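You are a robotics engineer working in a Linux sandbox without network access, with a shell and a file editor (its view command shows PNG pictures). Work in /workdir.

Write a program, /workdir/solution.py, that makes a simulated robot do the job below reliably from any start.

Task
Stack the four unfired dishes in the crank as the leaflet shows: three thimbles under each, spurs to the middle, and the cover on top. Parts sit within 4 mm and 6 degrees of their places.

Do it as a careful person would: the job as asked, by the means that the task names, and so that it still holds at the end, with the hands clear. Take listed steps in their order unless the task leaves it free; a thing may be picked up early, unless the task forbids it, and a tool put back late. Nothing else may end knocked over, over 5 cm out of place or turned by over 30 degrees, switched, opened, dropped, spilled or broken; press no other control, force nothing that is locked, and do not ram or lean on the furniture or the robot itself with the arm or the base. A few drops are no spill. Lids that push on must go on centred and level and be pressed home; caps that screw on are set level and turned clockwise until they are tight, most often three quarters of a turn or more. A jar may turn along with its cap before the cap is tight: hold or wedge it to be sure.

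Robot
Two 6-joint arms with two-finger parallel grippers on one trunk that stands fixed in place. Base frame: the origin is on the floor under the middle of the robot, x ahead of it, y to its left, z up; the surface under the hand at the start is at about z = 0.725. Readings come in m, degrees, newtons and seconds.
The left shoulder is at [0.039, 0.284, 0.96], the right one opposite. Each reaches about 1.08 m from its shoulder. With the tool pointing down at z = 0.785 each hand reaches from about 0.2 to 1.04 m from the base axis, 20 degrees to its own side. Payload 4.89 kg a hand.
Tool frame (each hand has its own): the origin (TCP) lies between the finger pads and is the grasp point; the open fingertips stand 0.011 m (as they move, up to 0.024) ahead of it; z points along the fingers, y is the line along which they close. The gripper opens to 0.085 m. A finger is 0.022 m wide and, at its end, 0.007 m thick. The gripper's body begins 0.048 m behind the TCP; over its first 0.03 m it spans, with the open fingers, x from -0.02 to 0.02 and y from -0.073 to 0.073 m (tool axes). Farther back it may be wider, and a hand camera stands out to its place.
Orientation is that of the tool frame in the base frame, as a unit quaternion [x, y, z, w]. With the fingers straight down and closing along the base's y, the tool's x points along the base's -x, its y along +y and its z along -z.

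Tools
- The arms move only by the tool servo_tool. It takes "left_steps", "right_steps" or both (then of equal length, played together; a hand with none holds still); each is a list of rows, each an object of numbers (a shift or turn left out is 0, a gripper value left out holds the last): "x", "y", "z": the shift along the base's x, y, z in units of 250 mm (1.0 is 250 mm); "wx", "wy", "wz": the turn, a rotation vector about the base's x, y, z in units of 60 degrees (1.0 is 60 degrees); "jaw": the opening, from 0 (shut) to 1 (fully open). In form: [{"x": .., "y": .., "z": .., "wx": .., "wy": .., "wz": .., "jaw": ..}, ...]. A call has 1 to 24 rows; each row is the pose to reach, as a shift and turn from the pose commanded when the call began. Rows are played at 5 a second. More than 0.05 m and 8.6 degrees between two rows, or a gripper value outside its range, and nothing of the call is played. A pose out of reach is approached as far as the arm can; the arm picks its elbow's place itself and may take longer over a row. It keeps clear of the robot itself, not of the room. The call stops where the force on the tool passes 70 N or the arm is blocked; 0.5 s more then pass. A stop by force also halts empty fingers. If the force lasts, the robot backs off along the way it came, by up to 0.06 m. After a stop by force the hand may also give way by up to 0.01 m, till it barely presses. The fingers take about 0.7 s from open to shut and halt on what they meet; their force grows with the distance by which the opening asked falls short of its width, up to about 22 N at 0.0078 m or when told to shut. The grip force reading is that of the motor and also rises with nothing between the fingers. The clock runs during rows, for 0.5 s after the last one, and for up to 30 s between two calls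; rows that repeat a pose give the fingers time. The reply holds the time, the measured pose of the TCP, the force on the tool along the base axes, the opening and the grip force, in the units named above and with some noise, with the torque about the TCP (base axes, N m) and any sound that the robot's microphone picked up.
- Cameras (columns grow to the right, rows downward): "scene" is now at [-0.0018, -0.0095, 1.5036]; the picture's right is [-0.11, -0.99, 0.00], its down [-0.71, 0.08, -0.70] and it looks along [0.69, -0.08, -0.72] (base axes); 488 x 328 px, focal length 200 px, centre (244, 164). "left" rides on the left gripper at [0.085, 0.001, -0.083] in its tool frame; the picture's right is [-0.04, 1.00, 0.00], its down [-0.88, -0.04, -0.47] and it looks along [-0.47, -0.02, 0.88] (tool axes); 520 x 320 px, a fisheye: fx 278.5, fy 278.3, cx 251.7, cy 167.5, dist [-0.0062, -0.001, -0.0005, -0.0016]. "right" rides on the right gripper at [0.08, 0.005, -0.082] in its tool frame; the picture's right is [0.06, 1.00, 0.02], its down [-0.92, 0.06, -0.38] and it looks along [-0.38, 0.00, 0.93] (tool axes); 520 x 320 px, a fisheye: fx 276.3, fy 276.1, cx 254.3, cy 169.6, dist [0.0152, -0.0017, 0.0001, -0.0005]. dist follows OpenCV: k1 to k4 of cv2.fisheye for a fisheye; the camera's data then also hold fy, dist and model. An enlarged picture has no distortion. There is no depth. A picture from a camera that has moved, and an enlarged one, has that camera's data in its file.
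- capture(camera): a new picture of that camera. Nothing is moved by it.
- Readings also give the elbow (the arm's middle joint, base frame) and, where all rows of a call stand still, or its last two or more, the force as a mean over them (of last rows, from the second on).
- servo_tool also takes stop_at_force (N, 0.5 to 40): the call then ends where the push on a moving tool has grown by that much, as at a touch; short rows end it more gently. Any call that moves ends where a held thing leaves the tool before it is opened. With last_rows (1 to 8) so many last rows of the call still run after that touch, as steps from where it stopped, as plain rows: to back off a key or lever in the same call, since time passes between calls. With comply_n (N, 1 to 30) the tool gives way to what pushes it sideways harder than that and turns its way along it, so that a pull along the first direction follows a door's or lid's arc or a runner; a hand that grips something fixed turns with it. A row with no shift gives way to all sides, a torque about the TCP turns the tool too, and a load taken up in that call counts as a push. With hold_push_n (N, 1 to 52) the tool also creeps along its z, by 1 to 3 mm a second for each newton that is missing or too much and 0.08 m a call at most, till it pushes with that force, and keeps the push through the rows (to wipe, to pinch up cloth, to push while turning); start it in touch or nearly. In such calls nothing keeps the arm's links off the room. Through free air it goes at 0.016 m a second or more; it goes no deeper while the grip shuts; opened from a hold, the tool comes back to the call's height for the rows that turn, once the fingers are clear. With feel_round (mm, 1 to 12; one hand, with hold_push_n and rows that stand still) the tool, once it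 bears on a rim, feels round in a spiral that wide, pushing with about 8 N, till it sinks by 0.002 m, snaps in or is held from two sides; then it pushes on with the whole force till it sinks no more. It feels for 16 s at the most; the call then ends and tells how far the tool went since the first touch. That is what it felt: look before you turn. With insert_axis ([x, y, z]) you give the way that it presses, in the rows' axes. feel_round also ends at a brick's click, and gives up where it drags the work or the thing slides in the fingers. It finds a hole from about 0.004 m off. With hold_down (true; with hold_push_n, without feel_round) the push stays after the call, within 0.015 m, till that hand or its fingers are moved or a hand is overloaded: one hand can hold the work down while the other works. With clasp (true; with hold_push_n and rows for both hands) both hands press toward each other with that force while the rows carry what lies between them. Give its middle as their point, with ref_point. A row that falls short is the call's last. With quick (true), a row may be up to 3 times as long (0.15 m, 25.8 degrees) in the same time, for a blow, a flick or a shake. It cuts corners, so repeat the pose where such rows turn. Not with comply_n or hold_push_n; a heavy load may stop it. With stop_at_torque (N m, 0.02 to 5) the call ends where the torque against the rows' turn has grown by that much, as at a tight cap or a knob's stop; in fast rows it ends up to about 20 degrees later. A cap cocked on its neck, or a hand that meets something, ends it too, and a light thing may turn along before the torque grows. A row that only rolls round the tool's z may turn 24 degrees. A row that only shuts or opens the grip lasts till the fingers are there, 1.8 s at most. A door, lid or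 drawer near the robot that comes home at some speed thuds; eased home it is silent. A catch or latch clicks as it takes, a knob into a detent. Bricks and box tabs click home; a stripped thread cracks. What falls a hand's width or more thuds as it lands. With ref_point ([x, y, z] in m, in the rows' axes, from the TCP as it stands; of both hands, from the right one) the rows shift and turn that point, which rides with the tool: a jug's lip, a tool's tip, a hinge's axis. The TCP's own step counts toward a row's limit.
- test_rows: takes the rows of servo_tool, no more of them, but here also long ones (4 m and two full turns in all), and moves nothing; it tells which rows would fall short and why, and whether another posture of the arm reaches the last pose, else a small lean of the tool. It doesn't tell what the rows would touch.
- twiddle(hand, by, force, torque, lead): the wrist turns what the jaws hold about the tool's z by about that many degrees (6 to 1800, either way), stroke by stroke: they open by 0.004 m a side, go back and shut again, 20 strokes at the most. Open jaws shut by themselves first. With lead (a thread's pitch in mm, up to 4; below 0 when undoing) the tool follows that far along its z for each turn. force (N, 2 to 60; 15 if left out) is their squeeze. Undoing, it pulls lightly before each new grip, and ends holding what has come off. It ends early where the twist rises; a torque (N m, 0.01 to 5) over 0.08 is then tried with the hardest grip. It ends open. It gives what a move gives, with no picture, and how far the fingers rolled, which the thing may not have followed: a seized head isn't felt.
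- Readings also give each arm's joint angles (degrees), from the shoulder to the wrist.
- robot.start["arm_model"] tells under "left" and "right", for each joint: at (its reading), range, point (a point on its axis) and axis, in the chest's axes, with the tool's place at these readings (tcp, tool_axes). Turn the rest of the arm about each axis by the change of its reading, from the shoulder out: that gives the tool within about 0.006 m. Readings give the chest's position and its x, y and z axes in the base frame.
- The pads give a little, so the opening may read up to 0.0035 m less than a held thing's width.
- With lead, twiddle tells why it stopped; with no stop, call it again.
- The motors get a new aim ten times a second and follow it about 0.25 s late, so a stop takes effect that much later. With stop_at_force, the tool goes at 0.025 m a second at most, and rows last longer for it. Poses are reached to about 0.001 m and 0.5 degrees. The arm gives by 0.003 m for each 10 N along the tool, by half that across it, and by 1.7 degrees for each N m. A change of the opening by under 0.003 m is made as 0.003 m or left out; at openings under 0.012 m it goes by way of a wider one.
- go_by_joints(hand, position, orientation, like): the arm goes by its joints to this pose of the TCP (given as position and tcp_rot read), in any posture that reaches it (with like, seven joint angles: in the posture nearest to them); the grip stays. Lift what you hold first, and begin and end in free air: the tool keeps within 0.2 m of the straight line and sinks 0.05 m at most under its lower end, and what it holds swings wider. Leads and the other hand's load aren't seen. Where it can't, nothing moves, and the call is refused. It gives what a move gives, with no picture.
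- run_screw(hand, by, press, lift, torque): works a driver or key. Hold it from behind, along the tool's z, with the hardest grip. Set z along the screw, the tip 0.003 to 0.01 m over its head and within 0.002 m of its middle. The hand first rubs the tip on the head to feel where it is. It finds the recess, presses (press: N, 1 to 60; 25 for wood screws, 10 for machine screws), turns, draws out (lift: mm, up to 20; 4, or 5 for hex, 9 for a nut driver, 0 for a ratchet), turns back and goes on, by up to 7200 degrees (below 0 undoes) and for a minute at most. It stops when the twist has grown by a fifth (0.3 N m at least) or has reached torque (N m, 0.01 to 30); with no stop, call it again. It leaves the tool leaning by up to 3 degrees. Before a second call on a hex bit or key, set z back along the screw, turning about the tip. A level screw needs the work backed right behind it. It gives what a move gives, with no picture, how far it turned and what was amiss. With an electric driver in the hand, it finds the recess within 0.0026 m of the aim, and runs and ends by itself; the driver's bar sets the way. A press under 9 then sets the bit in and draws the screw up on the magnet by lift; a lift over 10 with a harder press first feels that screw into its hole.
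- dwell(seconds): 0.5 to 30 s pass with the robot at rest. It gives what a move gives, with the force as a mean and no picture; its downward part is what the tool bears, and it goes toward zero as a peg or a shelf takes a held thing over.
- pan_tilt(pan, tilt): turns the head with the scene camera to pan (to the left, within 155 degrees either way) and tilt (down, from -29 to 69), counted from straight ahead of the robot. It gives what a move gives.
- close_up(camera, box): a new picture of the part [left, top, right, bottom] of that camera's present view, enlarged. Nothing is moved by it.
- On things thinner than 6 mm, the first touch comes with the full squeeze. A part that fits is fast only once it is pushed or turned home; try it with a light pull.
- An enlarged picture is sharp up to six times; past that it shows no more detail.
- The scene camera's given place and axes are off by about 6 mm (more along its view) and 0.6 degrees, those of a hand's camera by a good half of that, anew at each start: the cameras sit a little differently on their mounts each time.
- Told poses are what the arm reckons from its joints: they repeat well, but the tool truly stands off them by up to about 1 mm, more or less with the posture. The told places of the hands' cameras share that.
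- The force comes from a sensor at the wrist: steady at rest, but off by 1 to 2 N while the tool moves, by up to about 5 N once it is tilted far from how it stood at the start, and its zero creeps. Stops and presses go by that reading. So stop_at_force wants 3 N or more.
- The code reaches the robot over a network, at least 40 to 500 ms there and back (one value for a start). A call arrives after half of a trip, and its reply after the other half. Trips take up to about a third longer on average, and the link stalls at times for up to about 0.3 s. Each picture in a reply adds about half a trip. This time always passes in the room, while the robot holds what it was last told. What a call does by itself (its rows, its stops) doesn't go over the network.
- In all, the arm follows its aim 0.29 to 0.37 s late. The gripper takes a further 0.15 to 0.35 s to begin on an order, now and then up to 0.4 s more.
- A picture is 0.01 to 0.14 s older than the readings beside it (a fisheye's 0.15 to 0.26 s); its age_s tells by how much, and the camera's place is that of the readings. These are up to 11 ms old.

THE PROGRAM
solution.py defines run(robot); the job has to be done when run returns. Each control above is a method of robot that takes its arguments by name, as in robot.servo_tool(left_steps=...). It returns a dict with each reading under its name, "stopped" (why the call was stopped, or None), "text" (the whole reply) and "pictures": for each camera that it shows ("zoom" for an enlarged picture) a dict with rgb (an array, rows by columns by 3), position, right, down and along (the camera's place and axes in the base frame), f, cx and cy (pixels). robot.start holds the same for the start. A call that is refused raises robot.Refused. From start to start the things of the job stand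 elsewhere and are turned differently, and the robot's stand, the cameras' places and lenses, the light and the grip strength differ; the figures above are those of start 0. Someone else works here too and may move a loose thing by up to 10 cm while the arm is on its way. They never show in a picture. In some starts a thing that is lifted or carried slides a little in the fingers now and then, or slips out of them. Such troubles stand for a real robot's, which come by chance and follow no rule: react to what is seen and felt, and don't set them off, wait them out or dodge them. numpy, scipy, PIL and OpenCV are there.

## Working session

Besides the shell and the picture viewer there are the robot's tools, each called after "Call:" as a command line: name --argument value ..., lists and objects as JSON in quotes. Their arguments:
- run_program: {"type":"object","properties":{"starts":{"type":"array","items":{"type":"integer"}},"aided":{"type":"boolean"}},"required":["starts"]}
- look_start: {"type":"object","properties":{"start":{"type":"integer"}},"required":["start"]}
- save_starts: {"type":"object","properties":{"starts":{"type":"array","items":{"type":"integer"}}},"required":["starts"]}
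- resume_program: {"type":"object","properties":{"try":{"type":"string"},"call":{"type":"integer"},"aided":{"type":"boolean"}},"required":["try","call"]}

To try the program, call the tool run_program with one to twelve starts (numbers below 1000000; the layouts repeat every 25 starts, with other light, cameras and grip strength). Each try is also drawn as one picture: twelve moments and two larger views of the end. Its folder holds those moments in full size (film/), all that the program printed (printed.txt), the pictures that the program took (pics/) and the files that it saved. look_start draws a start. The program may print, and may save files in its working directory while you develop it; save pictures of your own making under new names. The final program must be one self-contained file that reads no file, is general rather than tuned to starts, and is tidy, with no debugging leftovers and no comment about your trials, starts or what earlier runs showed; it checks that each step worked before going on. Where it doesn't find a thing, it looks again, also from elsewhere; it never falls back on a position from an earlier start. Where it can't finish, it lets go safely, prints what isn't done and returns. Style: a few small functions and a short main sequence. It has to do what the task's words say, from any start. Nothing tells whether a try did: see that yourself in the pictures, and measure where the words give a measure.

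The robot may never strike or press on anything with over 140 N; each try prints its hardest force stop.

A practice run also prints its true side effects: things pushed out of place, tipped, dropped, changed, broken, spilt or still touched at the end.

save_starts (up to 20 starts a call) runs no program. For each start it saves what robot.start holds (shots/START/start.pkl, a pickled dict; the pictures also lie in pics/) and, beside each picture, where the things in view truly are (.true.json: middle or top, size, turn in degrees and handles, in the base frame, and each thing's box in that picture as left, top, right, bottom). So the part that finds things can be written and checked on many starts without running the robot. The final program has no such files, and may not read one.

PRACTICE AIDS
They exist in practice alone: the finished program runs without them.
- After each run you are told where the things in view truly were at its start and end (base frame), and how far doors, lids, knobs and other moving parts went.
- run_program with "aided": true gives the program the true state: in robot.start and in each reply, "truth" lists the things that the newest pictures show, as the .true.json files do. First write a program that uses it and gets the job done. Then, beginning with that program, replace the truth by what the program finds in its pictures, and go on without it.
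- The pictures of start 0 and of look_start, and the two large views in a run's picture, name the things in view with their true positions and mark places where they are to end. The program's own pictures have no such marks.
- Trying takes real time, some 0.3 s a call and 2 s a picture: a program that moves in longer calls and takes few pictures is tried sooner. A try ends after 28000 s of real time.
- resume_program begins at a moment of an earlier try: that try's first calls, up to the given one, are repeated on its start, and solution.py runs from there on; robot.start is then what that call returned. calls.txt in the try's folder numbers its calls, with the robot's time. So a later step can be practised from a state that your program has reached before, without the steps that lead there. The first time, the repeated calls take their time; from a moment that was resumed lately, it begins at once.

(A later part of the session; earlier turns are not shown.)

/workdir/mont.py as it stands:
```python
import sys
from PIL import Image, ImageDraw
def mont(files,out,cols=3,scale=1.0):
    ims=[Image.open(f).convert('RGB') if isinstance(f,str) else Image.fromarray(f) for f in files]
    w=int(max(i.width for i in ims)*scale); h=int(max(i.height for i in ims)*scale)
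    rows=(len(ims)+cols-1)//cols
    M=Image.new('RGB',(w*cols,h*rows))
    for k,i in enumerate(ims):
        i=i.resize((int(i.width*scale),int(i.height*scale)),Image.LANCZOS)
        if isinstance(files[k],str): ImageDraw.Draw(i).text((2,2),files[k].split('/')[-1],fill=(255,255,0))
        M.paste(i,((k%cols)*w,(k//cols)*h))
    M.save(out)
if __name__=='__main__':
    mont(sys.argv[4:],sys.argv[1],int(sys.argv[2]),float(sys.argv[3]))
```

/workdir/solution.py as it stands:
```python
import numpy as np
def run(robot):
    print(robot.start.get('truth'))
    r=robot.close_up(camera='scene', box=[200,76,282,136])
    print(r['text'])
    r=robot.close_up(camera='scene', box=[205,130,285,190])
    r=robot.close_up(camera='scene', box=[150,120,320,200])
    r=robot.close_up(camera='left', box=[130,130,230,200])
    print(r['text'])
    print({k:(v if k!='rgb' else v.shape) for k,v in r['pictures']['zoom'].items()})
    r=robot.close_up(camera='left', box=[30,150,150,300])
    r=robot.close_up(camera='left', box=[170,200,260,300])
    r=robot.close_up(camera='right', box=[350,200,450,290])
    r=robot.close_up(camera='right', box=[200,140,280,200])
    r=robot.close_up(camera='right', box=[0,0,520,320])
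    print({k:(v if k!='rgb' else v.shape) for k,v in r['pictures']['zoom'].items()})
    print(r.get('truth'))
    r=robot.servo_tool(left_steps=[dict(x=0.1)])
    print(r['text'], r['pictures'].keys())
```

View /workdir/v/a.png

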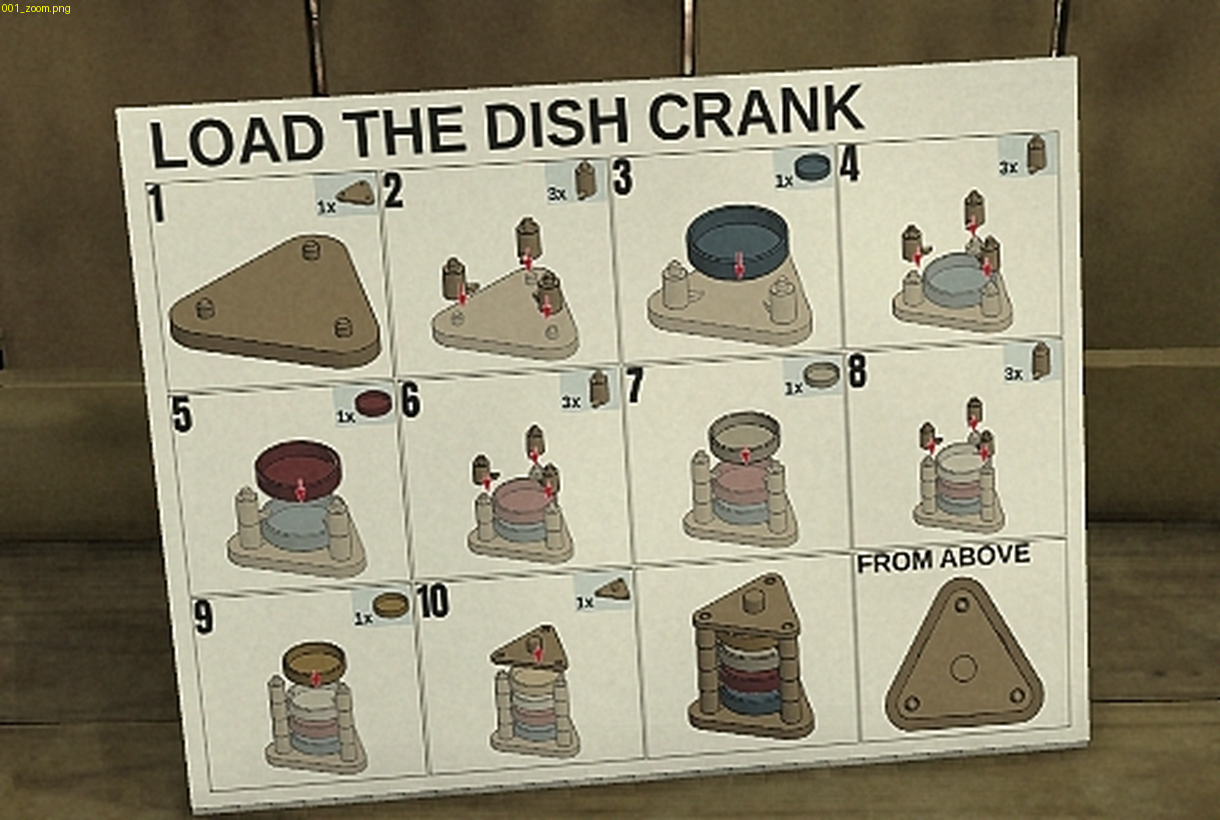

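View /workdir/v/b.png

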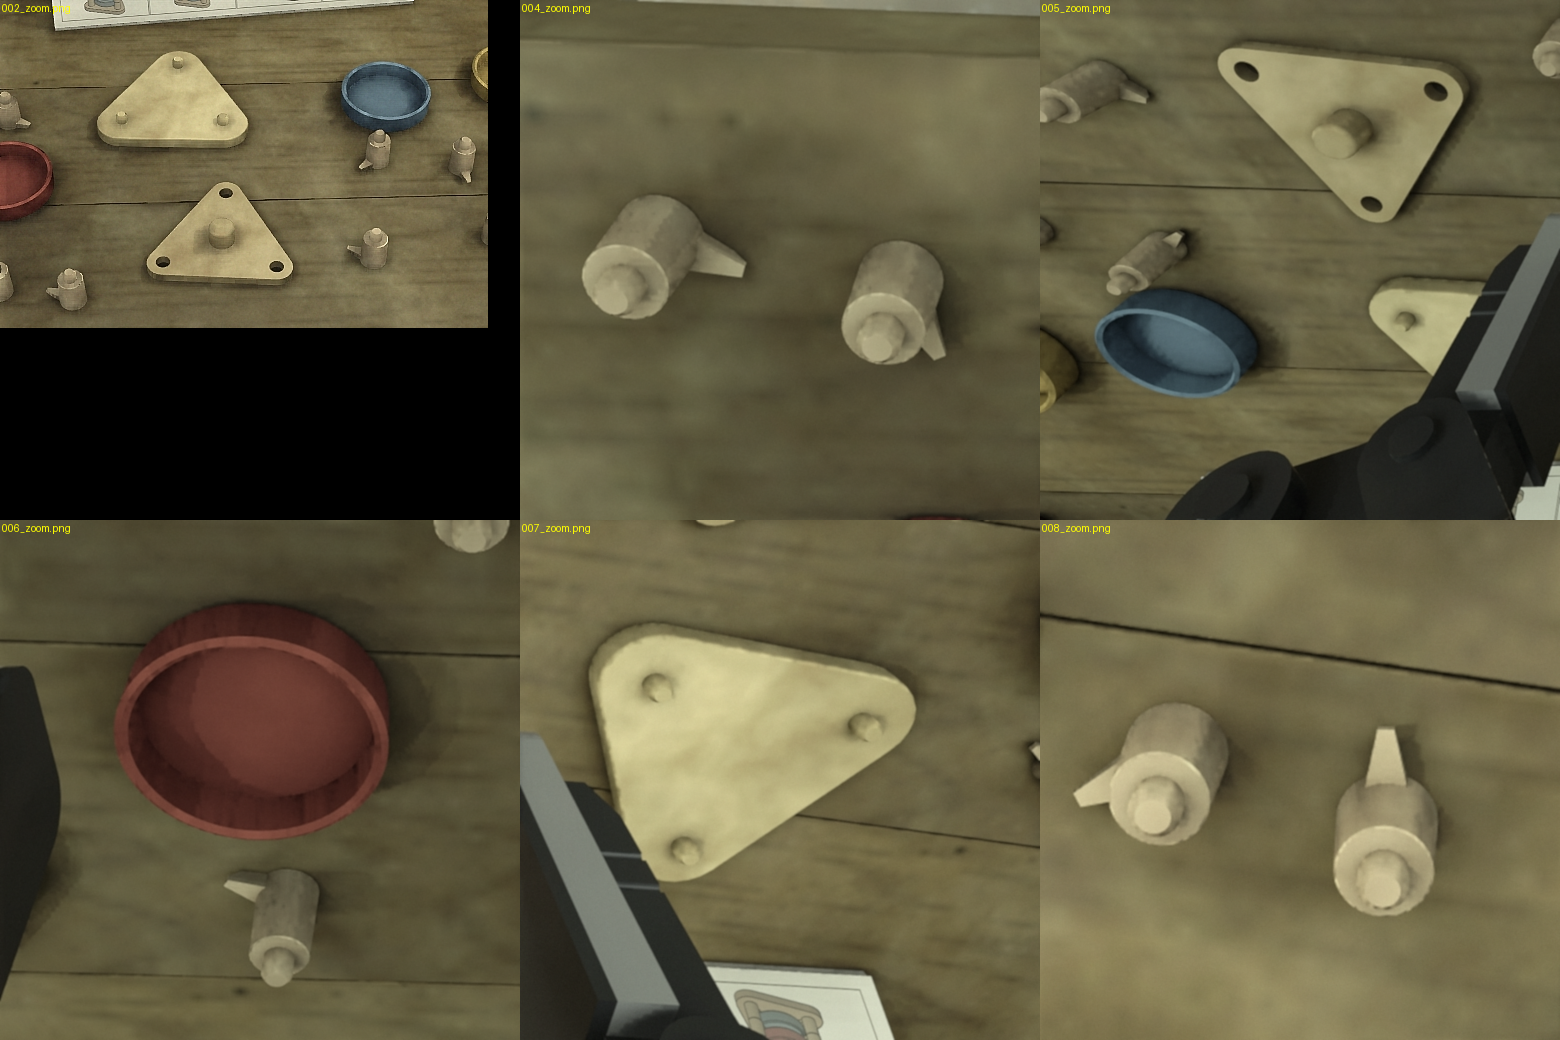

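```bash
cd /workdir; python3 - <<'EOF'
import json,pickle,numpy as np
from mont import mont
ims=[]
for s in range(13):
    d=pickle.load(open(f'shots/{s}/start.pkl','rb'))
    T={}
    for c in ['scene','left','right']:
        for t in json.load(open(f'shots/{s}/pics/000_{c}.true.json'))['things']:
            T[(t['name'],tuple(t['centre']))]=t
    names={}
    for t in T.values(): names.setdefault(t['name'],[]).append(t)
    print(s,d['left_position'],d['right_position'],d['head pan, tilt'],d['pictures']['scene']['f'],d['pictures']['scene']['position'])
    for n,l in names.items():
        c=np.array([t['centre'] for t in l])
        print('   ',n,len(l),l[0]['size'],l[0]['foot_top_z'],'x',c[:,0].min(),c[:,0].max(),'y',c[:,1].min(),c[:,1].max(), set(t['tilt'] for t in l), l[0]['yaw'] if len(l)==1 else '')
    ims.append(d['pictures']['scene']['rgb'][50:230,120:370])
mont(ims[:12],'v/a.png',3,2)
EOF
```

```text
0 [0.5552, 0.2082, 0.9791] [0.66, -0.3303, 1.0329] [-6.5, 45.9] 199.7 [-0.0018 -0.0095  1.5036]
    crank base 1 [0.157, 0.143, 0.022] [0.725, 0.747] x 0.885 0.885 y -0.045 -0.045 {0} -98.0
    kiln thimble 12 [0.037, 0.024, 0.039] [0.725, 0.764] x 0.629 0.869 y -0.43 0.307 {0} 
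    unfired dish 3 [0.094, 0.093, 0.02] [0.725, 0.745] x 0.775 0.985 y -0.267 0.31 {0} 
1 [0.6391, 0.4815, 1.0234] [0.5435, -0.1376, 0.9946] [11.2, 45.6] 223.8 [-0.0027  0.0166  1.504 ]
    crank base 1 [0.16, 0.146, 0.023] [0.719, 0.742] x 0.827 0.827 y 0.168 0.168 {0} 77.0
    kiln thimble 12 [0.038, 0.025, 0.04] [0.719, 0.759] x 0.617 1.015 y -0.221 0.607 {0} 
    unfired dish 3 [0.096, 0.095, 0.02] [0.719, 0.739] x 0.619 0.937 y 0.215 0.494 {0} 
2 [0.6551, 0.2369, 1.0023] [0.6345, -0.3398, 1.0368] [-0.8, 37.0] 242.5 [ 5.6000e-03 -1.4000e-03  1.5173e+00]
    crank base 1 [0.162, 0.147, 0.023] [0.72, 0.743] x 0.844 0.844 y 0.058 0.058 {0} -15.0
    kiln thimble 12 [0.039, 0.025, 0.041] [0.72, 0.76] x 0.581 0.802 y -0.277 0.471 {0} 
    unfired dish 3 [0.096, 0.096, 0.02] [0.72, 0.74] x 0.834 1.022 y -0.353 0.26 {0} 
3 [0.5465, 0.326, 0.9887] [0.6309, -0.2177, 0.9959] [4.0, 46.2] 241.8 [-0.0019  0.0059  1.5031]
    crank base 1 [0.164, 0.15, 0.024] [0.72, 0.744] x 0.789 0.789 y 0.112 0.112 {0} -75.0
    kiln thimble 12 [0.039, 0.025, 0.041] [0.72, 0.761] x 0.541 0.93 y -0.306 0.474 {0} 
    unfired dish 3 [0.098, 0.097, 0.021] [0.72, 0.741] x 0.611 0.916 y -0.157 0.303 {0} 
4 [0.5026, 0.3499, 0.9901] [0.6262, -0.1815, 0.9804] [8.8, 45.5] 188.5 [-0.002   0.013   1.5041]
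    crank base 1 [0.165, 0.151, 0.024] [0.723, 0.746] x 0.879 0.879 y 0.122 0.122 {0} 89.0
    kiln thimble 12 [0.039, 0.026, 0.041] [0.723, 0.764] x 0.587 0.92 y -0.332 0.432 {0} 
    unfired dish 3 [0.099, 0.098, 0.021] [0.723, 0.743] x 0.829 0.954 y -0.024 0.569 {0} 
5 [0.5872, 0.5035, 1.0465] [0.6448, -0.0535, 0.9603] [11.1, 46.1] 227.8 [-0.0031  0.0164  1.5032]
    crank base 1 [0.167, 0.152, 0.024] [0.72, 0.744] x 0.817 0.817 y 0.135 0.135 {0} -82.0
    kiln thimble 12 [0.04, 0.026, 0.042] [0.72, 0.762] x 0.611 0.94 y -0.273 0.398 {0} 
    unfired dish 3 [0.099, 0.099, 0.021] [0.72, 0.741] x 0.689 0.862 y -0.17 0.515 {0} 
6 [0.5395, 0.1531, 1.0388] [0.7124, -0.3712, 0.9987] [-8.2, 38.4] 231.0 [ 0.0037 -0.0129  1.5149]
    crank base 1 [0.163, 0.148, 0.023] [0.716, 0.739] x 0.818 0.818 y -0.163 -0.163 {0} -5.0
    kiln thimble 12 [0.039, 0.025, 0.041] [0.716, 0.757] x 0.577 0.942 y -0.598 0.214 {0} 
    unfired dish 3 [0.097, 0.096, 0.021] [0.716, 0.736] x 0.705 0.842 y -0.372 0.241 {0} 
7 [0.5463, 0.2722, 1.077] [0.5806, -0.2189, 1.0113] [-4.4, 37.7] 234.7 [ 0.0048 -0.0069  1.5161]
    crank base 1 [0.16, 0.146, 0.023] [0.732, 0.755] x 0.9 0.9 y -0.037 -0.037 {0} -35.0
    kiln thimble 12 [0.038, 0.025, 0.04] [0.732, 0.772] x 0.709 0.99 y -0.455 0.32 {0} 
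    unfired dish 3 [0.096, 0.095, 0.02] [0.732, 0.752] x 0.661 1.016 y -0.22 0.279 {0} 
8 [0.6043, 0.2675, 0.9785] [0.5733, -0.2318, 0.9601] [3.0, 45.5] 190.8 [-1.1000e-03  4.4000e-03  1.5041e+00]
    crank base 1 [0.155, 0.141, 0.022] [0.717, 0.739] x 0.817 0.817 y 0.11 0.11 {0} 78.0
    kiln thimble 12 [0.037, 0.024, 0.039] [0.717, 0.755] x 0.584 0.924 y -0.222 0.404 {0} 
    unfired dish 3 [0.092, 0.092, 0.02] [0.717, 0.736] x 0.831 0.967 y -0.3 0.421 {0} 
9 [0.626, 0.3676, 1.07] [0.5336, -0.1717, 1.0188] [-0.8, 44.0] 219.8 [ 3.0000e-04 -1.2000e-03  1.5065e+00]
    crank base 1 [0.162, 0.147, 0.023] [0.725, 0.748] x 0.898 0.898 y 0.047 0.047 {0} -174.0
    kiln thimble 12 [0.039, 0.025, 0.041] [0.725, 0.765] x 0.669 1.018 y -0.367 0.395 {0} 
    unfired dish 3 [0.097, 0.096, 0.02] [0.725, 0.745] x 0.872 0.966 y -0.352 0.384 {0} 
10 [0.7185, 0.3437, 0.9914] [0.5729, -0.3223, 1.0189] [0.4, 44.8] 233.2 [-3.0000e-04  6.0000e-04  1.5052e+00]
    crank base 1 [0.159, 0.145, 0.023] [0.725, 0.748] x 0.871 0.871 y -0.035 -0.035 {0} 105.0
    kiln thimble 12 [0.038, 0.025, 0.04] [0.725, 0.765] x 0.612 1.07 y -0.391 0.324 {0} 
    unfired dish 3 [0.095, 0.094, 0.02] [0.725, 0.745] x 0.826 0.985 y -0.193 0.379 {0} 
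11 [0.7293, 0.2799, 0.9792] [0.5137, -0.2251, 1.05] [-5.5, 45.7] 226.1 [-1.5000e-03 -8.0000e-03  1.5038e+00]
    crank base 1 [0.159, 0.144, 0.023] [0.731, 0.754] x 0.843 0.843 y -0.063 -0.063 {0} 97.0
    kiln thimble 12 [0.038, 0.025, 0.04] [0.731, 0.771] x 0.637 0.932 y -0.445 0.358 {0} 
    unfired dish 3 [0.095, 0.094, 0.02] [0.731, 0.751] x 0.664 0.923 y -0.225 0.355 {0} 
12 [0.5235, 0.1996, 1.0139] [0.553, -0.3094, 1.0346] [5.6, 46.4] 192.1 [-0.0022  0.0082  1.5028]
    crank base 1 [0.155, 0.141, 0.022] [0.725, 0.747] x 0.922 0.922 y 0.027 0.027 {0} -14.0
    kiln thimble 12 [0.037, 0.024, 0.039] [0.725, 0.764] x 0.679 1.023 y -0.404 0.452 {0} 
    unfired dish 3 [0.092, 0.092, 0.02] [0.725, 0.745] x 0.747 0.952 y -0.356 0.198 {0} 
```

View /workdir/v/a.png

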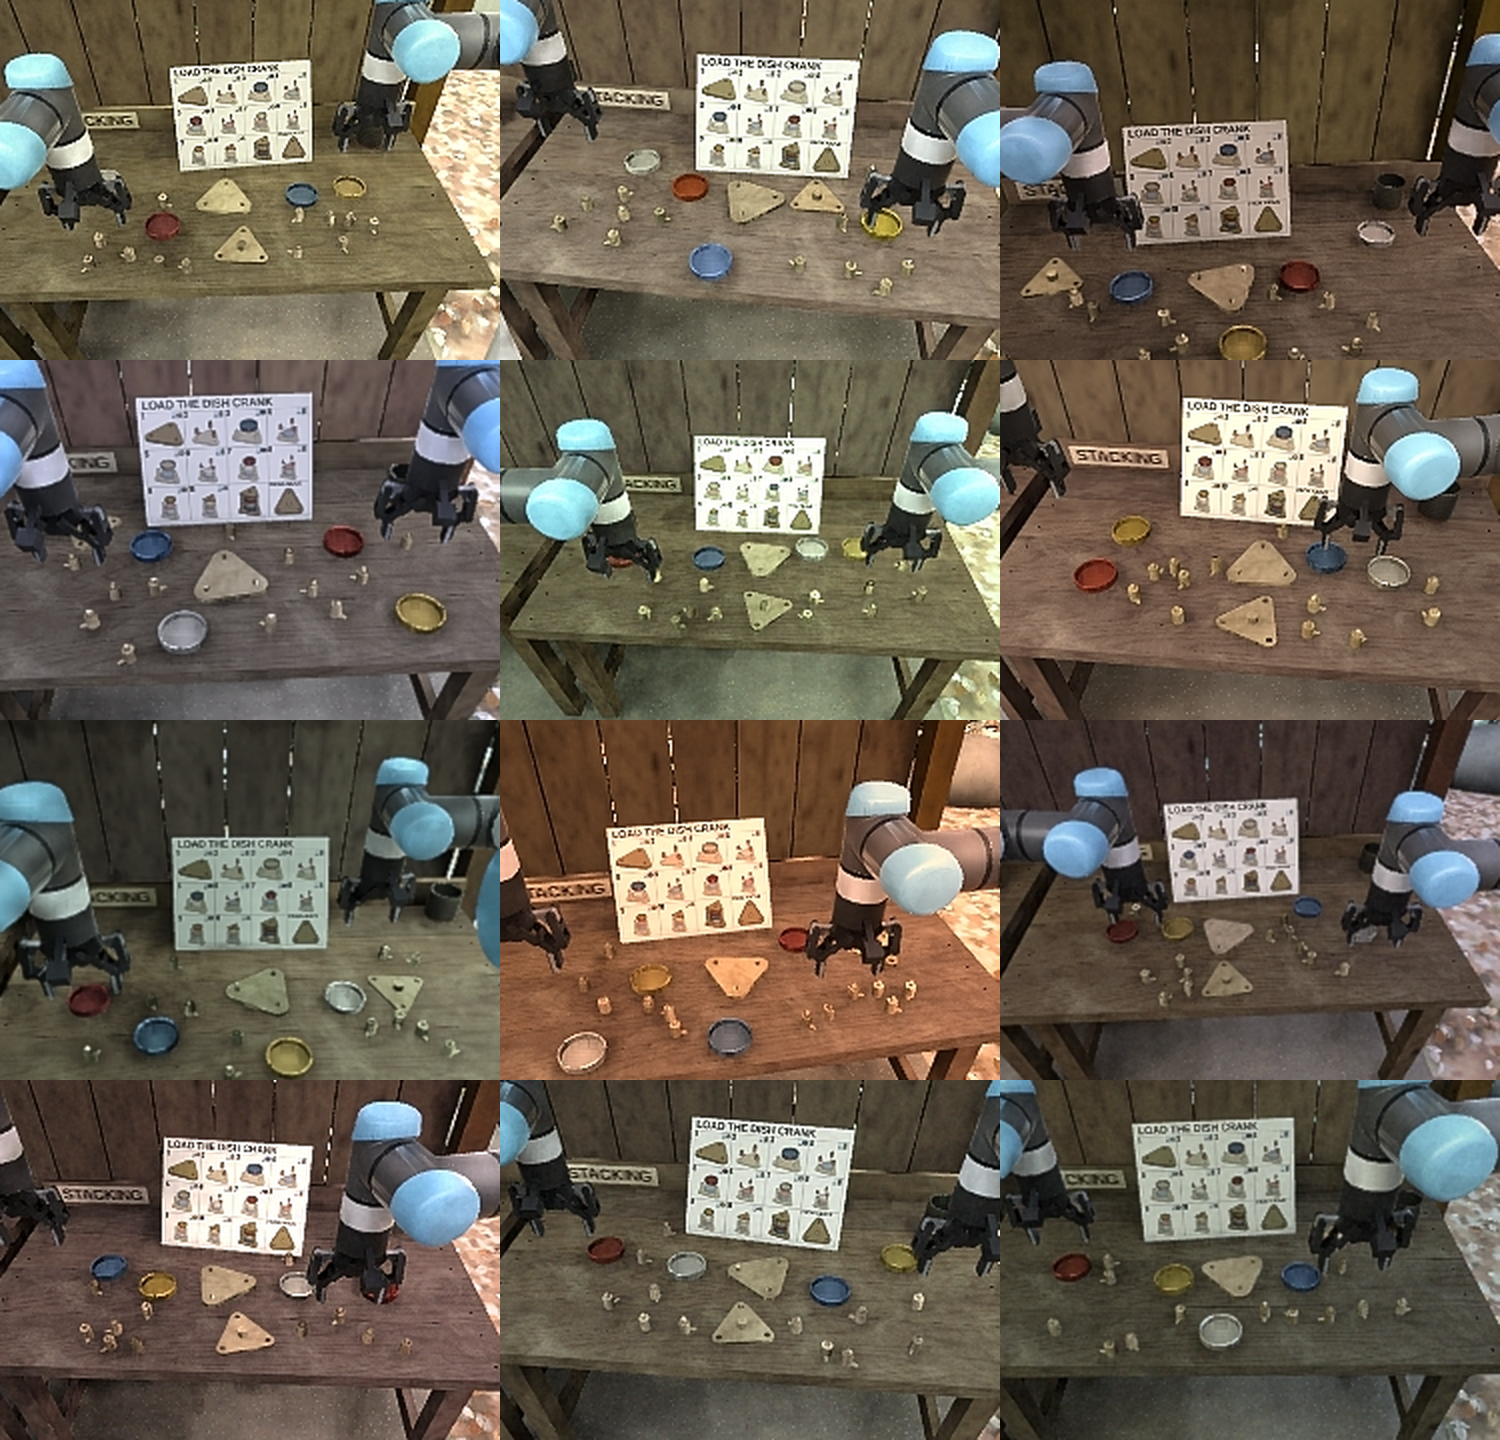

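```bash
cd /workdir; python3 - <<'EOF'
import json,pickle,numpy as np
from scipy.spatial.transform import Rotation as R
np.set_printoptions(precision=3,suppress=True,linewidth=200)
for s in range(13):
    d=pickle.load(open(f'shots/{s}/start.pkl','rb'))
    T={}
    for c in ['scene','left','right']:
        for t in json.load(open(f'shots/{s}/pics/000_{c}.true.json'))['things']:
            T[(t['name'],tuple(t['centre']))]=t
    out=[]
    for h in ['left','right']:
        Rt=R.from_quat(d[h+'_tcp_rot']).as_matrix(); p=d['pictures'][h]
        out+= [Rt.T@(p['position']-d[h+'_position']), Rt.T@p['along'], p['f']]
    print(s,*out)
    C=np.array([t['centre'][:2] for t in T.values()]); N=[t['name'] for t in T.values()]
    dl=np.hypot(C[:,0]-.06,C[:,1]-.42); dr=np.hypot(C[:,0]-.06,C[:,1]+.42)
    b=N.index('crank base'); th=[i for i,n in enumerate(N) if 'thim' in n]; di=[i for i,n in enumerate(N) if 'dish' in n]
    D=np.linalg.norm(C[:,None]-C[None],axis=2)+np.eye(len(C))
    print('    base',dl[b].round(3),dr[b].round(3),'th',np.sort(np.minimum(dl,dr)[th]),'dish',np.minimum(dl,dr)[di],'gap',D[np.ix_(th,th)].min().round(3),D[np.ix_(th,di)].min().round(3),D[b].min().round(3))
m=d['arm_model']['left']; P=np.array(m['point']);A=np.array(m['axis']); print(P,A,m['tcp'],m['at'])
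EOF
python3 -c "import torch" ; python3 -c "import mujoco"; python3 -c "import matplotlib; print('mpl')"; free -g
```

```text
0 [ 0.085  0.002 -0.084] [-0.472 -0.025  0.881] 278.5 [ 0.081  0.004 -0.081] [-0.376  0.002  0.927] 276.3
    base 0.947 0.906 th [0.596 0.61  0.625 0.644 0.655 0.656 0.668 0.682 0.693 0.695 0.732 0.861] dish [0.811 0.772 0.932] gap 0.056 0.093 0.171
1 [ 0.081 -0.    -0.081] [-0.451  0.035  0.892] 286.6 [ 0.085 -0.004 -0.082] [-0.464 -0.06   0.884] 264.0
    base 0.807 0.966 th [0.579 0.613 0.628 0.658 0.672 0.675 0.677 0.703 0.712 0.741 0.814 0.996] dish [0.88  0.595 0.803] gap 0.071 0.128 0.167
2 [ 0.083 -0.001 -0.081] [-0.361 -0.032  0.932] 278.5 [ 0.081  0.002 -0.084] [-0.503 -0.029  0.864] 258.8
    base 0.864 0.918 th [0.531 0.569 0.613 0.618 0.644 0.662 0.665 0.7   0.719 0.735 0.75  0.82 ] dish [0.79  0.964 0.851] gap 0.066 0.086 0.137
3 [ 0.082 -0.004 -0.082] [-0.394 -0.036  0.918] 266.5 [ 0.078 -0.001 -0.083] [-0.372 -0.071  0.925] 272.8
    base 0.791 0.902 th [0.5   0.564 0.656 0.69  0.691 0.712 0.735 0.772 0.774 0.877 0.89  0.919] dish [0.814 0.599 0.895] gap 0.086 0.121 0.139
4 [ 0.077 -0.005 -0.082] [-0.484 -0.039  0.874] 279.7 [ 0.084 -0.004 -0.085] [-0.443 -0.016  0.896] 262.6
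    base 0.872 0.982 th [0.539 0.552 0.591 0.604 0.691 0.696 0.703 0.724 0.744 0.769 0.781 0.869] dish [0.783 0.978 0.81 ] gap 0.053 0.123 0.164
5 [ 0.074 -0.003 -0.081] [-0.474 -0.006  0.88 ] 284.2 [ 0.078 -0.002 -0.084] [-0.456 -0.002  0.89 ] 280.5
    base 0.809 0.939 th [0.567 0.584 0.642 0.659 0.669 0.673 0.689 0.697 0.732 0.755 0.765 0.935] dish [0.897 0.636 0.814] gap 0.043 0.106 0.118
6 [ 0.082 -0.003 -0.086] [-0.356  0.049  0.933] 272.1 [ 0.077  0.005 -0.08 ] [-0.355 -0.011  0.935] 275.9
    base 0.956 0.8 th [0.534 0.578 0.597 0.613 0.624 0.645 0.695 0.82  0.825 0.833 0.857 0.965] dish [0.706 0.73  0.802] gap 0.059 0.106 0.156
7 [ 0.079  0.005 -0.086] [-0.446  0.041  0.894] 288.7 [ 0.084  0.    -0.083] [-0.424  0.028  0.905] 290.3
    base 0.956 0.923 th [0.686 0.688 0.702 0.73  0.73  0.742 0.748 0.753 0.766 0.781 0.817 0.941] dish [0.617 0.738 0.977] gap 0.056 0.113 0.203
8 [ 0.085 -0.003 -0.086] [-0.371  0.01   0.928] 286.2 [ 0.08   0.003 -0.084] [-0.458  0.042  0.888] 277.2
    base 0.818 0.924 th [0.554 0.602 0.604 0.636 0.667 0.685 0.733 0.778 0.839 0.854 0.864 0.899] dish [0.813 0.947 0.771] gap 0.045 0.095 0.14
9 [ 0.085  0.001 -0.086] [-0.495  0.02   0.868] 288.3 [ 0.075 -0.006 -0.081] [-0.44  -0.028  0.897] 269.0
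    base 0.917 0.959 th [0.611 0.623 0.641 0.649 0.659 0.676 0.724 0.726 0.742 0.811 0.968 0.988] dish [0.907 0.871 0.815] gap 0.054 0.096 0.186
10 [ 0.075  0.004 -0.083] [-0.416 -0.062  0.907] 281.2 [ 0.084  0.003 -0.083] [-0.435  0.034  0.9  ] 267.9
    base 0.93 0.898 th [0.592 0.592 0.628 0.688 0.703 0.706 0.728 0.729 0.736 0.776 0.901 1.029] dish [0.799 0.926 0.897] gap 0.05 0.1 0.164
11 [ 0.08  -0.002 -0.086] [-0.416  0.045  0.908] 270.6 [ 0.084 -0.002 -0.084] [-0.376 -0.002  0.927] 286.0
    base 0.92 0.861 th [0.607 0.635 0.637 0.637 0.645 0.661 0.681 0.715 0.746 0.793 0.825 0.887] dish [0.789 0.728 0.865] gap 0.054 0.1 0.146
12 [ 0.081  0.005 -0.086] [-0.42   0.025  0.907] 289.2 [ 0.076 -0.004 -0.079] [-0.4   -0.004  0.916] 273.1
    base 0.947 0.971 th [0.628 0.632 0.636 0.645 0.653 0.708 0.716 0.792 0.804 0.812 0.85  0.988] dish [0.722 0.873 0.894] gap 0.062 0.083 0.152
[[0.06  0.42  0.   ]
 [0.035 0.284 0.   ]
 [0.035 0.284 0.   ]
 [0.083 0.409 0.424]
 [0.448 0.343 0.296]
 [0.425 0.218 0.296]
 [0.523 0.2   0.196]] [[ 0.     0.    -1.   ]
 [ 0.178  0.984  0.   ]
 [ 0.     0.     0.   ]
 [ 0.178  0.984  0.   ]
 [-0.178 -0.984  0.   ]
 [ 0.984 -0.178  0.001]
 [-0.001  0.001  1.   ]] [0.5235, 0.1997, 0.054] [10.27, 3.35, 0.0, 105.75, 109.14, 89.96, 10.22]
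               total        used        free      shared  buff/cache   available
Mem:               3           0           3           0           0           3
Swap:              0           0           0Traceback (most recent call last):
  File "<string>", line 1, in <module>
    import torch
ModuleNotFoundError: No module named 'torch'
Traceback (most recent call last):
  File "<string>", line 1, in <module>
    import matplotlib; print('mpl')
    ^^^^^^^^^^^^^^^^^
ModuleNotFoundError: No module named 'matplotlib'
```

```bash
cd /workdir; mkdir -p dev; cat > dev/m0.py <<'EOF'
import numpy as np, cv2, pickle
from scipy.spatial.transform import Rotation

def spin(deg):
    return Rotation.from_euler('z', deg, degrees=True).as_matrix()

def axes(heading, tilt):
    c, s = np.cos(np.radians(tilt)), np.sin(np.radians(tilt))
    return spin(heading) @ np.array([[c, 0, s], [0, -1, 0], [s, 0, -c]])

def project(cam, pts):
    d = (np.asarray(pts) - cam['position']) @ np.array([cam['right'], cam['down'], cam['along']]).T
    xy = d[..., :2] / d[..., 2:]
    if 'dist' in cam:
        r = np.linalg.norm(xy, axis=-1, keepdims=True) + 1e-12
        t = np.arctan(r)
        xy = xy / r * t * (1 + sum(k * t ** (2 * i + 2) for i, k in enumerate(cam['dist'])))
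    return xy * cam['f'] + [cam['cx'], cam['cy']]

LOG=[]
class Arm:
    def __init__(self, robot, side):
        self.robot, self.side, self.last = robot, side, robot.start
        self.pose = np.array([*self.position, 180, 0.])
        cam = robot.start['pictures'][side]
        self.mount = dict(cam, position=self.R.T @ (cam['position'] - self.position), **{k: self.R.T @ cam[k] for k in ('right', 'down', 'along')})
    @property
    def position(self): return np.array(self.last[self.side + '_position'])
    @property
    def R(self): return Rotation.from_quat(self.last[self.side + '_tcp_rot']).as_matrix()
    def show(self, tag=''):
        l=self.last; s=self.side
        print(tag, l['time_s'], l[s+'_position'], 'err', np.round((self.position-self.pose[:3])*1000,1), np.round(Rotation.from_matrix(self.R@axes(*self.pose[3:]).T).as_rotvec(degrees=True),2), 'F', l[s+'_force'], 'w', l[s+'_gripper_width'], l[s+'_gripper_force'], l[s+'_joint angles'], l['stopped'])
    def move(self, *targets, jaw=None, hold=2, step=0.04, **kw):
        way, at = [], self.pose
        for t in targets:
            t = np.array(t, float)
            n = int(max(np.linalg.norm(t[:3] - at[:3]) / step, np.linalg.norm(t[3:] - at[3:]) / 7.5)) + 1
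            way += list(np.linspace(at, t, n + 1)[1:]); at = t
        way += [at] * hold
        for i in range(0, len(way), 22):
            rows = []
            part=way[i:i + 22]
            if i+22<len(way): part=part+[part[-1]]*2
            for p in part:
                row = dict(zip(('x', 'y', 'z', 'wx', 'wy', 'wz'), map(float, [*(p[:3] - self.position) / .25, *Rotation.from_matrix(axes(*p[3:]) @ self.R.T).as_rotvec(degrees=True) / 60])))
                if jaw is not None: row['jaw'] = jaw / .085
                rows.append(row)
            self.last = self.robot.servo_tool(**{self.side + '_steps': rows}, **kw)
            if self.last['stopped']: break
        self.pose = at
        self.show('move')
        return self.last['stopped']
    def look(self, point, radius, tag=''):
        local = self.R.T @ (np.array(point) - self.position)
        u, v = project(self.mount, local)
        h = max(44, self.mount['f'] * np.arctan(radius / np.linalg.norm(local - self.mount['position'])))
        r = self.robot.close_up(camera=self.side, box=[int(max(u - h,0)), int(max(v - h,0)), int(min(u + h,520)), int(min(v + h,320))])
        LOG.append(dict(tag=tag, pic=r['pictures']['zoom'], truth=r.get('truth'), side=self.side, p=self.position, R=self.R, w=self.last[self.side+'_gripper_width'], keys=list(r.keys())))
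        return r
def dump(): pickle.dump(LOG, open('log.pkl','wb'))
EOF
cat dev/m0.py - > solution.py <<'EOF'
def run(robot):
    L,Rr=Arm(robot,'left'),Arm(robot,'right')
    try:
        t=[t for t in robot.start['truth'] if t['centre'][:2]==[0.659,0.307]][0]
        c=np.array(t['centre'])-spin(t['yaw'])@[0.0065,0,0]; c[2]=0.725
        Rr.move([0.5,-0.5,1.0,180,0])
        L.move([*c[:2],0.85,180,25])
        for hd in (30,120,210,300):
            L.move([*c[:2],0.80,hd,30])
            L.look(c+[0,0,.02],.04,'th')
        L.look(L.position,.07,'fingers')
        robot.capture(camera='left')
        L.move([*c[:2],0.80,138,30],jaw=.045)
        L.look(c+[0,0,.02],.04,'th')
        g=c+[0,0,.022]-axes(138,30)[:,2]*.012
        L.move([*g,138,30],step=.02)
        L.look(c+[0,0,.02],.04,'pre')
        L.move(jaw=0.015,hold=4)
        print(L.last['text'])
        L.look(c+[0,0,.02],.04,'grip')
        robot.capture(camera='left')
        L.move([*g[:2],.85,138,30])
        L.look(L.position+L.R[:,2]*.012,.04,'held')
        # show to the right hand
        L.move([.6,0.1,.95,270,30])
        Rr.move([.6,-0.12,.88,90,80],hold=3)
        Rr.look(L.position,.12,'side'); Rr.look(L.position+L.R[:,2]*.012,.03,'side')
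        L.move([.6,0.1,.95,180,30])
        Rr.look(L.position+[0,0,.05],.14,'side'); Rr.look(L.position+L.R[:,2]*.012,.03,'side')
        L.move([.6,0.1,.99,270,30],[.6,0.1,.99,270,100])
        Rr.look(L.position+L.R[:,2]*.012,.03,'under')
        L.move([.6,0.1,.99,270,30],[*g[:2],.85,138,30])
        L.look(L.position+L.R[:,2]*.012,.04,'held')
        Rr.move([0.5,-0.5,1.0,180,0])
        L.move([*g[:2],g[2]+.008,138,30])
        L.move([*g[:2],g[2]-.005,138,30],step=.001,stop_at_force=4)
        print(L.last['text'])
        L.move(jaw=0.045,hold=4)
        L.move([*g[:2],.85,138,30])
        for p,rad,tag in (([.775,.13,.735],.07,'dish'),([.885,-.045,.736],.11,'base'),([.70,-.07,.736],.11,'cover')):
            L.move([*p[:2],.85,10,35])
            L.look(p,rad,tag)
        L.move([.8,-.02,.80,10,55],jaw=.085)
        L.look([.885,-.045,.736],.09,'base')
        L.move([.6,.3,.95,90,30])
    finally: dump()
EOF
```

```text
(no output)
```

Call:
run_program --starts '[0]' --aided true

```text
start 0: the program ran to its end; ended at 113 s after 50 calls; force stops 0; side effects: none; picture: runs/004_start0/film.png
truly, at the start (base frame, m): crank base middle [0.885, -0.045, 0.736], turned -98.0 degrees; kiln thimble middle [0.743, 0.292, 0.745], turned 29.0 degrees; kiln thimble middle [0.647, -0.206, 0.745], turned 61.0 degrees; kiln thimble middle [0.659, 0.307, 0.745], turned 138.0 degrees; unfired dish middle [0.856, -0.267, 0.735], turned 152.0 degrees; kiln thimble middle [0.741, -0.379, 0.745], turned -63.0 degrees; kiln thimble middle [0.682, 0.214, 0.745], turned 69.0 degrees; kiln thimble middle [0.746, -0.323, 0.745], turned -176.0 degrees; unfired dish middle [0.775, 0.13, 0.735], turned -131.0 degrees; kiln thimble middle [0.65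, 0.134, 0.745], turned 22.0 degrees; kiln thimble middle [0.704, -0.43, 0.745], turned 176.0 degrees; kiln thimble middle [0.629, 0.071, 0.745], turned 67.0 degrees; unfired dish middle [0.985, 0.31, 0.735], turned 25.0 degrees; kiln thimble middle [0.65, -0.333, 0.745], turned -163.0 degrees; kiln thimble middle [0.869, 0.125, 0.745], turned -120.0 degrees; kiln thimble middle [0.768, -0.236, 0.745], turned 126.0 degrees
truly, at the end (base frame, m): crank base middle [0.885, -0.045, 0.736], turned -98.0 degrees; kiln thimble middle [0.743, 0.292, 0.745], turned 29.0 degrees; kiln thimble middle [0.647, -0.206, 0.745], turned 61.0 degrees; kiln thimble middle [0.659, 0.307, 0.745], turned 138.0 degrees; unfired dish middle [0.856, -0.267, 0.735], turned 152.0 degrees; kiln thimble middle [0.741, -0.379, 0.745], turned -63.0 degrees; kiln thimble middle [0.682, 0.214, 0.745], turned 69.0 degrees; unfired dish middle [0.775, 0.13, 0.735], turned -131.0 degrees; kiln thimble middle [0.65, 0.134, 0.745], turned 22.0 degrees; kiln thimble middle [0.704, -0.43, 0.745], turned 176.0 degrees; kiln thimble middle [0.629, 0.071, 0.745], turned 67.0 degrees; unfired dish middle [0.985, 0.31, 0.735], turned 25.0 degrees; kiln thimble middle [0.65, -0.333, 0.745], turned -163.0 degrees; kiln thimble middle [0.869, 0.125, 0.745], turned -120.0 degrees; kiln thimble middle [0.768, -0.236, 0.745], turned 126.0 degrees; unfired dish middle [0.872, -0.413, 0.735], turned 2.0 degrees
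0.17 -0.14 -0.07] F [-0.9, 0.2, -1.5] w 0.0235 21.6 [5.5, 46.7, 0.0, 80.1, 102.1, 107.3, -32.8] None
move 90.0 [0.6681, 0.2994, 0.7571] err [-0.2  0.8  4.7] [-0.03 -0.07 -0.09] F [-0.7, 0.4, -0.8] w 0.0235 21.5 [5.5, 47.3, 0.0, 80.3, 102.9, 107.3, -32.8] stopped in row 12 (left hand): the force on the tool changed by as much as was asked; the commanded pose now lies on the row's line, as far along as the tool got
time_s: 90.0
left_position: [0.6681, 0.2994, 0.7571]
left_tcp_rot: [0.347, 0.902, 0.093, -0.241]
left_force: [-0.7, 0.4, -0.8]
left_moment: [-0.03, -0.01, 0.05]
left_gripper_width: 0.0235
left_gripper_force: 21.5
left_joint angles: [5.5, 47.3, 0.0, 80.3, 102.9, 107.3, -32.8]
left_elbow: [0.3701, 0.3829, 1.248]
right_position: [0.4998, -0.4994, 0.9996]
right_tcp_rot: [-0.001, 1.0, -0.003, 0.0]
right_force: [-0.2, 0.3, 0.5]
right_moment: [-0.02, 0.0, -0.02]
right_gripper_width: 0.0853
right_gripper_force: 0.1
right_joint angles: [-27.6, -5.3, 0.0, 116.5, 111.3, 90.2, -27.6]
right_elbow: [0.0278, -0.3959, 1.3827]
left joints allow a turn about the tool's z of: [140.0, -200.0]
chest position: [0.0001, -0.0, 0.9601]
chest axes: [[1.0, 0.0, 0.0], [0.0, 1.0, 0.0], [0.0, 0.0, 1.0]]
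head pan, tilt: [-6.5, 45.9]
stopped in row 12 (left hand): the force on the tool changed by as much as was asked; the commanded pose now lies on the row's line, as far along as the tool got
move 91.8 [0.6682, 0.2985, 0.7522] err [-0.1 -0.1 -0.2] [-0.17 -0.14 -0.07] F [-0.6, 0.2, -0.7] w 0.0447 0.1 [5.6, 47.7, 0.0, 80.4, 103.4, 107.3, -32.8] None
move 93.8 [0.668, 0.2984, 0.8502] err [-0.3 -0.2  0.2] [0.41 0.35 0.45] F [-1.2, 0.8, -1.4] w 0.0447 0.0 [5.6, 40.8, 0.0, 76.5, 91.9, 107.5, -32.0] None
move 98.8 [0.7758, 0.1299, 0.8504] err [ 0.8 -0.1  0.4] [-0.09  0.31 -0.27] F [-0.7, 0.2, 0.6] w 0.0447 0.0 [16.7, 42.1, 0.0, 93.3, 167.2, 104.7, -157.8] None
move 102.0 [0.8843, -0.0451, 0.8493] err [-0.7 -0.1 -0.7] [ 0.1  -0.15  0.01] F [-1.1, -0.2, 0.4] w 0.0447 0.0 [26.3, 64.1, 0.0, 48.0, 141.8, 110.0, -149.1] None
move 105.2 [0.7001, -0.069, 0.8505] err [0.1 1.  0.5] [ 0.12 -0.29  0.02] F [0.7, -0.2, 0.5] w 0.0447 0.0 [34.9, 47.1, 0.0, 81.8, 155.5, 114.0, -141.0] None
move 108.0 [0.7999, -0.0205, 0.8] err [-0.1 -0.5  0. ] [-0.41  0.5  -0.1 ] F [-0.4, -0.3, 0.4] w 0.0848 0.0 [30.3, 62.5, 0.0, 74.9, 184.5, 121.6, -153.6] None
move 112.4 [0.6005, 0.3002, 0.9501] err [0.5 0.2 0.1] [ 0.33  0.18 -0.04] F [-0.3, -1.3, -0.4] w 0.0848 0.0 [11.1, 18.7, 0.0, 100.6, 112.8, 119.7, -77.2] None
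```

```bash
cd /workdir; grep '^move' runs/004_start0/printed.txt | cut -c1-125 | head -22; ls runs/004_start0/pics/*.png | wc -l; python3 mont.py v/a.png 4 0.75 runs/004_start0/pics/00[1-9]*.png runs/004_start0/pics/01[0-2]*.png;  python3 mont.py v/b.png 3 1 runs/004_start0/pics/01[3-9]*.png runs/004_start0/pics/02*.png
```

```text
move 2.5 [0.4995, -0.4997, 1.0001] err [-0.5  0.3  0.1] [0. 0. 0.] F [-0.3, 0.3, 0.6] w 0.0853 0.1 [-27.8, -5.3, 0.0, 116.4, 
move 5.0 [0.6635, 0.3027, 0.8501] err [-0.3  0.   0.1] [ 0.14 -0.04  0.09] F [-1.4, 0.7, -1.3] w 0.0853 0.1 [-1.3, 38.4, 0.0,
move 12.1 [0.6637, 0.3029, 0.7997] err [-0.1  0.2 -0.3] [0.08 0.14 0.04] F [-0.1, -0.1, 0.8] w 0.0853 0.1 [5.0, 33.9, 0.0, 11
move 16.8 [0.6639, 0.3024, 0.7999] err [ 0.1 -0.3 -0.1] [ 0.28 -0.25 -0.29] F [-0.4, -0.1, -1.5] w 0.0853 0.1 [7.6, 41.3, 0.0
move 21.5 [0.6639, 0.3025, 0.8006] err [ 0.1 -0.2  0.6] [-0.42  0.26  0.09] F [-1.3, 0.6, -1.0] w 0.0853 0.1 [-6.4, 42.2, 0.0
move 26.0 [0.6639, 0.3029, 0.8002] err [0.1 0.2 0.2] [0.35 0.12 0.2 ] F [-1.7, -0.4, -0.4] w 0.0853 0.0 [-12.8, 30.9, 0.0, 11
move 35.3 [0.6639, 0.3024, 0.7998] err [ 0.1 -0.3 -0.2] [-0.11  0.11 -0.2 ] F [-0.5, -0.1, -1.2] w 0.0451 0.1 [5.3, 43.4, 0.0
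move 38.0 [0.6682, 0.299, 0.758] err [-0.1  0.4  0.6] [ 0.31 -0.47  0.26] F [-0.5, 0.2, -0.8] w 0.0451 0.1 [5.6, 47.2, 0.0, 8
move 41.1 [0.6684, 0.2984, 0.7572] err [ 0.1 -0.2 -0.2] [-0.    0.07 -0.22] F [-0.9, 0.0, -0.5] w 0.0235 21.5 [5.6, 47.4, 0.0
move 44.4 [0.668, 0.299, 0.8496] err [-0.3  0.4 -0.4] [-0.01  0.04  0.26] F [-0.7, 0.3, -2.0] w 0.0235 21.0 [5.5, 40.6, 0.0, 
move 50.0 [0.6003, 0.1001, 0.9506] err [0.3 0.1 0.6] [-0.25  0.06 -0.1 ] F [-1.1, 0.3, -0.3] w 0.0235 21.6 [6.6, 17.9, 0.0, 1
move 55.0 [0.6002, -0.1202, 0.8805] err [ 0.2 -0.2  0.5] [ 0.08 -0.05  0.06] F [2.3, -2.0, -2.1] w 0.0853 0.0 [-7.8, 33.8, 0.
move 60.2 [0.6001, 0.0999, 0.95] err [ 0.1 -0.1  0. ] [-0.22 -0.2   0.06] F [-1.0, 0.1, -2.3] w 0.0235 21.9 [15.3, 36.5, 0.0,
move 69.5 [0.6002, 0.0997, 0.9898] err [ 0.2 -0.3 -0.2] [0.13 0.12 0.1 ] F [-4.8, 1.7, -1.7] w 0.0235 21.5 [-5.6, 47.8, 0.0, 
move 79.0 [0.6682, 0.2981, 0.8499] err [-0.1 -0.5 -0.1] [-0.07  0.21 -0.19] F [-0.7, -1.0, -1.0] w 0.0235 21.6 [5.6, 40.6, 0.
move 84.5 [0.4999, -0.4993, 0.9996] err [-0.1  0.7 -0.4] [-0.34  0.    0.11] F [0.0, -0.2, 0.5] w 0.0853 0.0 [-27.5, -5.3, 0.
move 86.7 [0.6684, 0.2983, 0.7652] err [ 0.1 -0.3 -0.2] [-0.17 -0.14 -0.07] F [-0.9, 0.2, -1.5] w 0.0235 21.6 [5.5, 46.7, 0.0
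move 90.0 [0.6681, 0.2994, 0.7571] err [-0.2  0.8  4.7] [-0.03 -0.07 -0.09] F [-0.7, 0.4, -0.8] w 0.0235 21.5 [5.5, 47.3, 0.0
move 91.8 [0.6682, 0.2985, 0.7522] err [-0.1 -0.1 -0.2] [-0.17 -0.14 -0.07] F [-0.6, 0.2, -0.7] w 0.0447 0.1 [5.6, 47.7, 0.0,
move 93.8 [0.668, 0.2984, 0.8502] err [-0.3 -0.2  0.2] [0.41 0.35 0.45] F [-1.2, 0.8, -1.4] w 0.0447 0.0 [5.6, 40.8, 0.0, 76.
move 98.8 [0.7758, 0.1299, 0.8504] err [ 0.8 -0.1  0.4] [-0.09  0.31 -0.27] F [-0.7, 0.2, 0.6] w 0.0447 0.0 [16.7, 42.1, 0.0,
move 102.0 [0.8843, -0.0451, 0.8493] err [-0.7 -0.1 -0.7] [ 0.1  -0.15  0.01] F [-1.1, -0.2, 0.4] w 0.0447 0.0 [26.3, 64.1, 0
24
```

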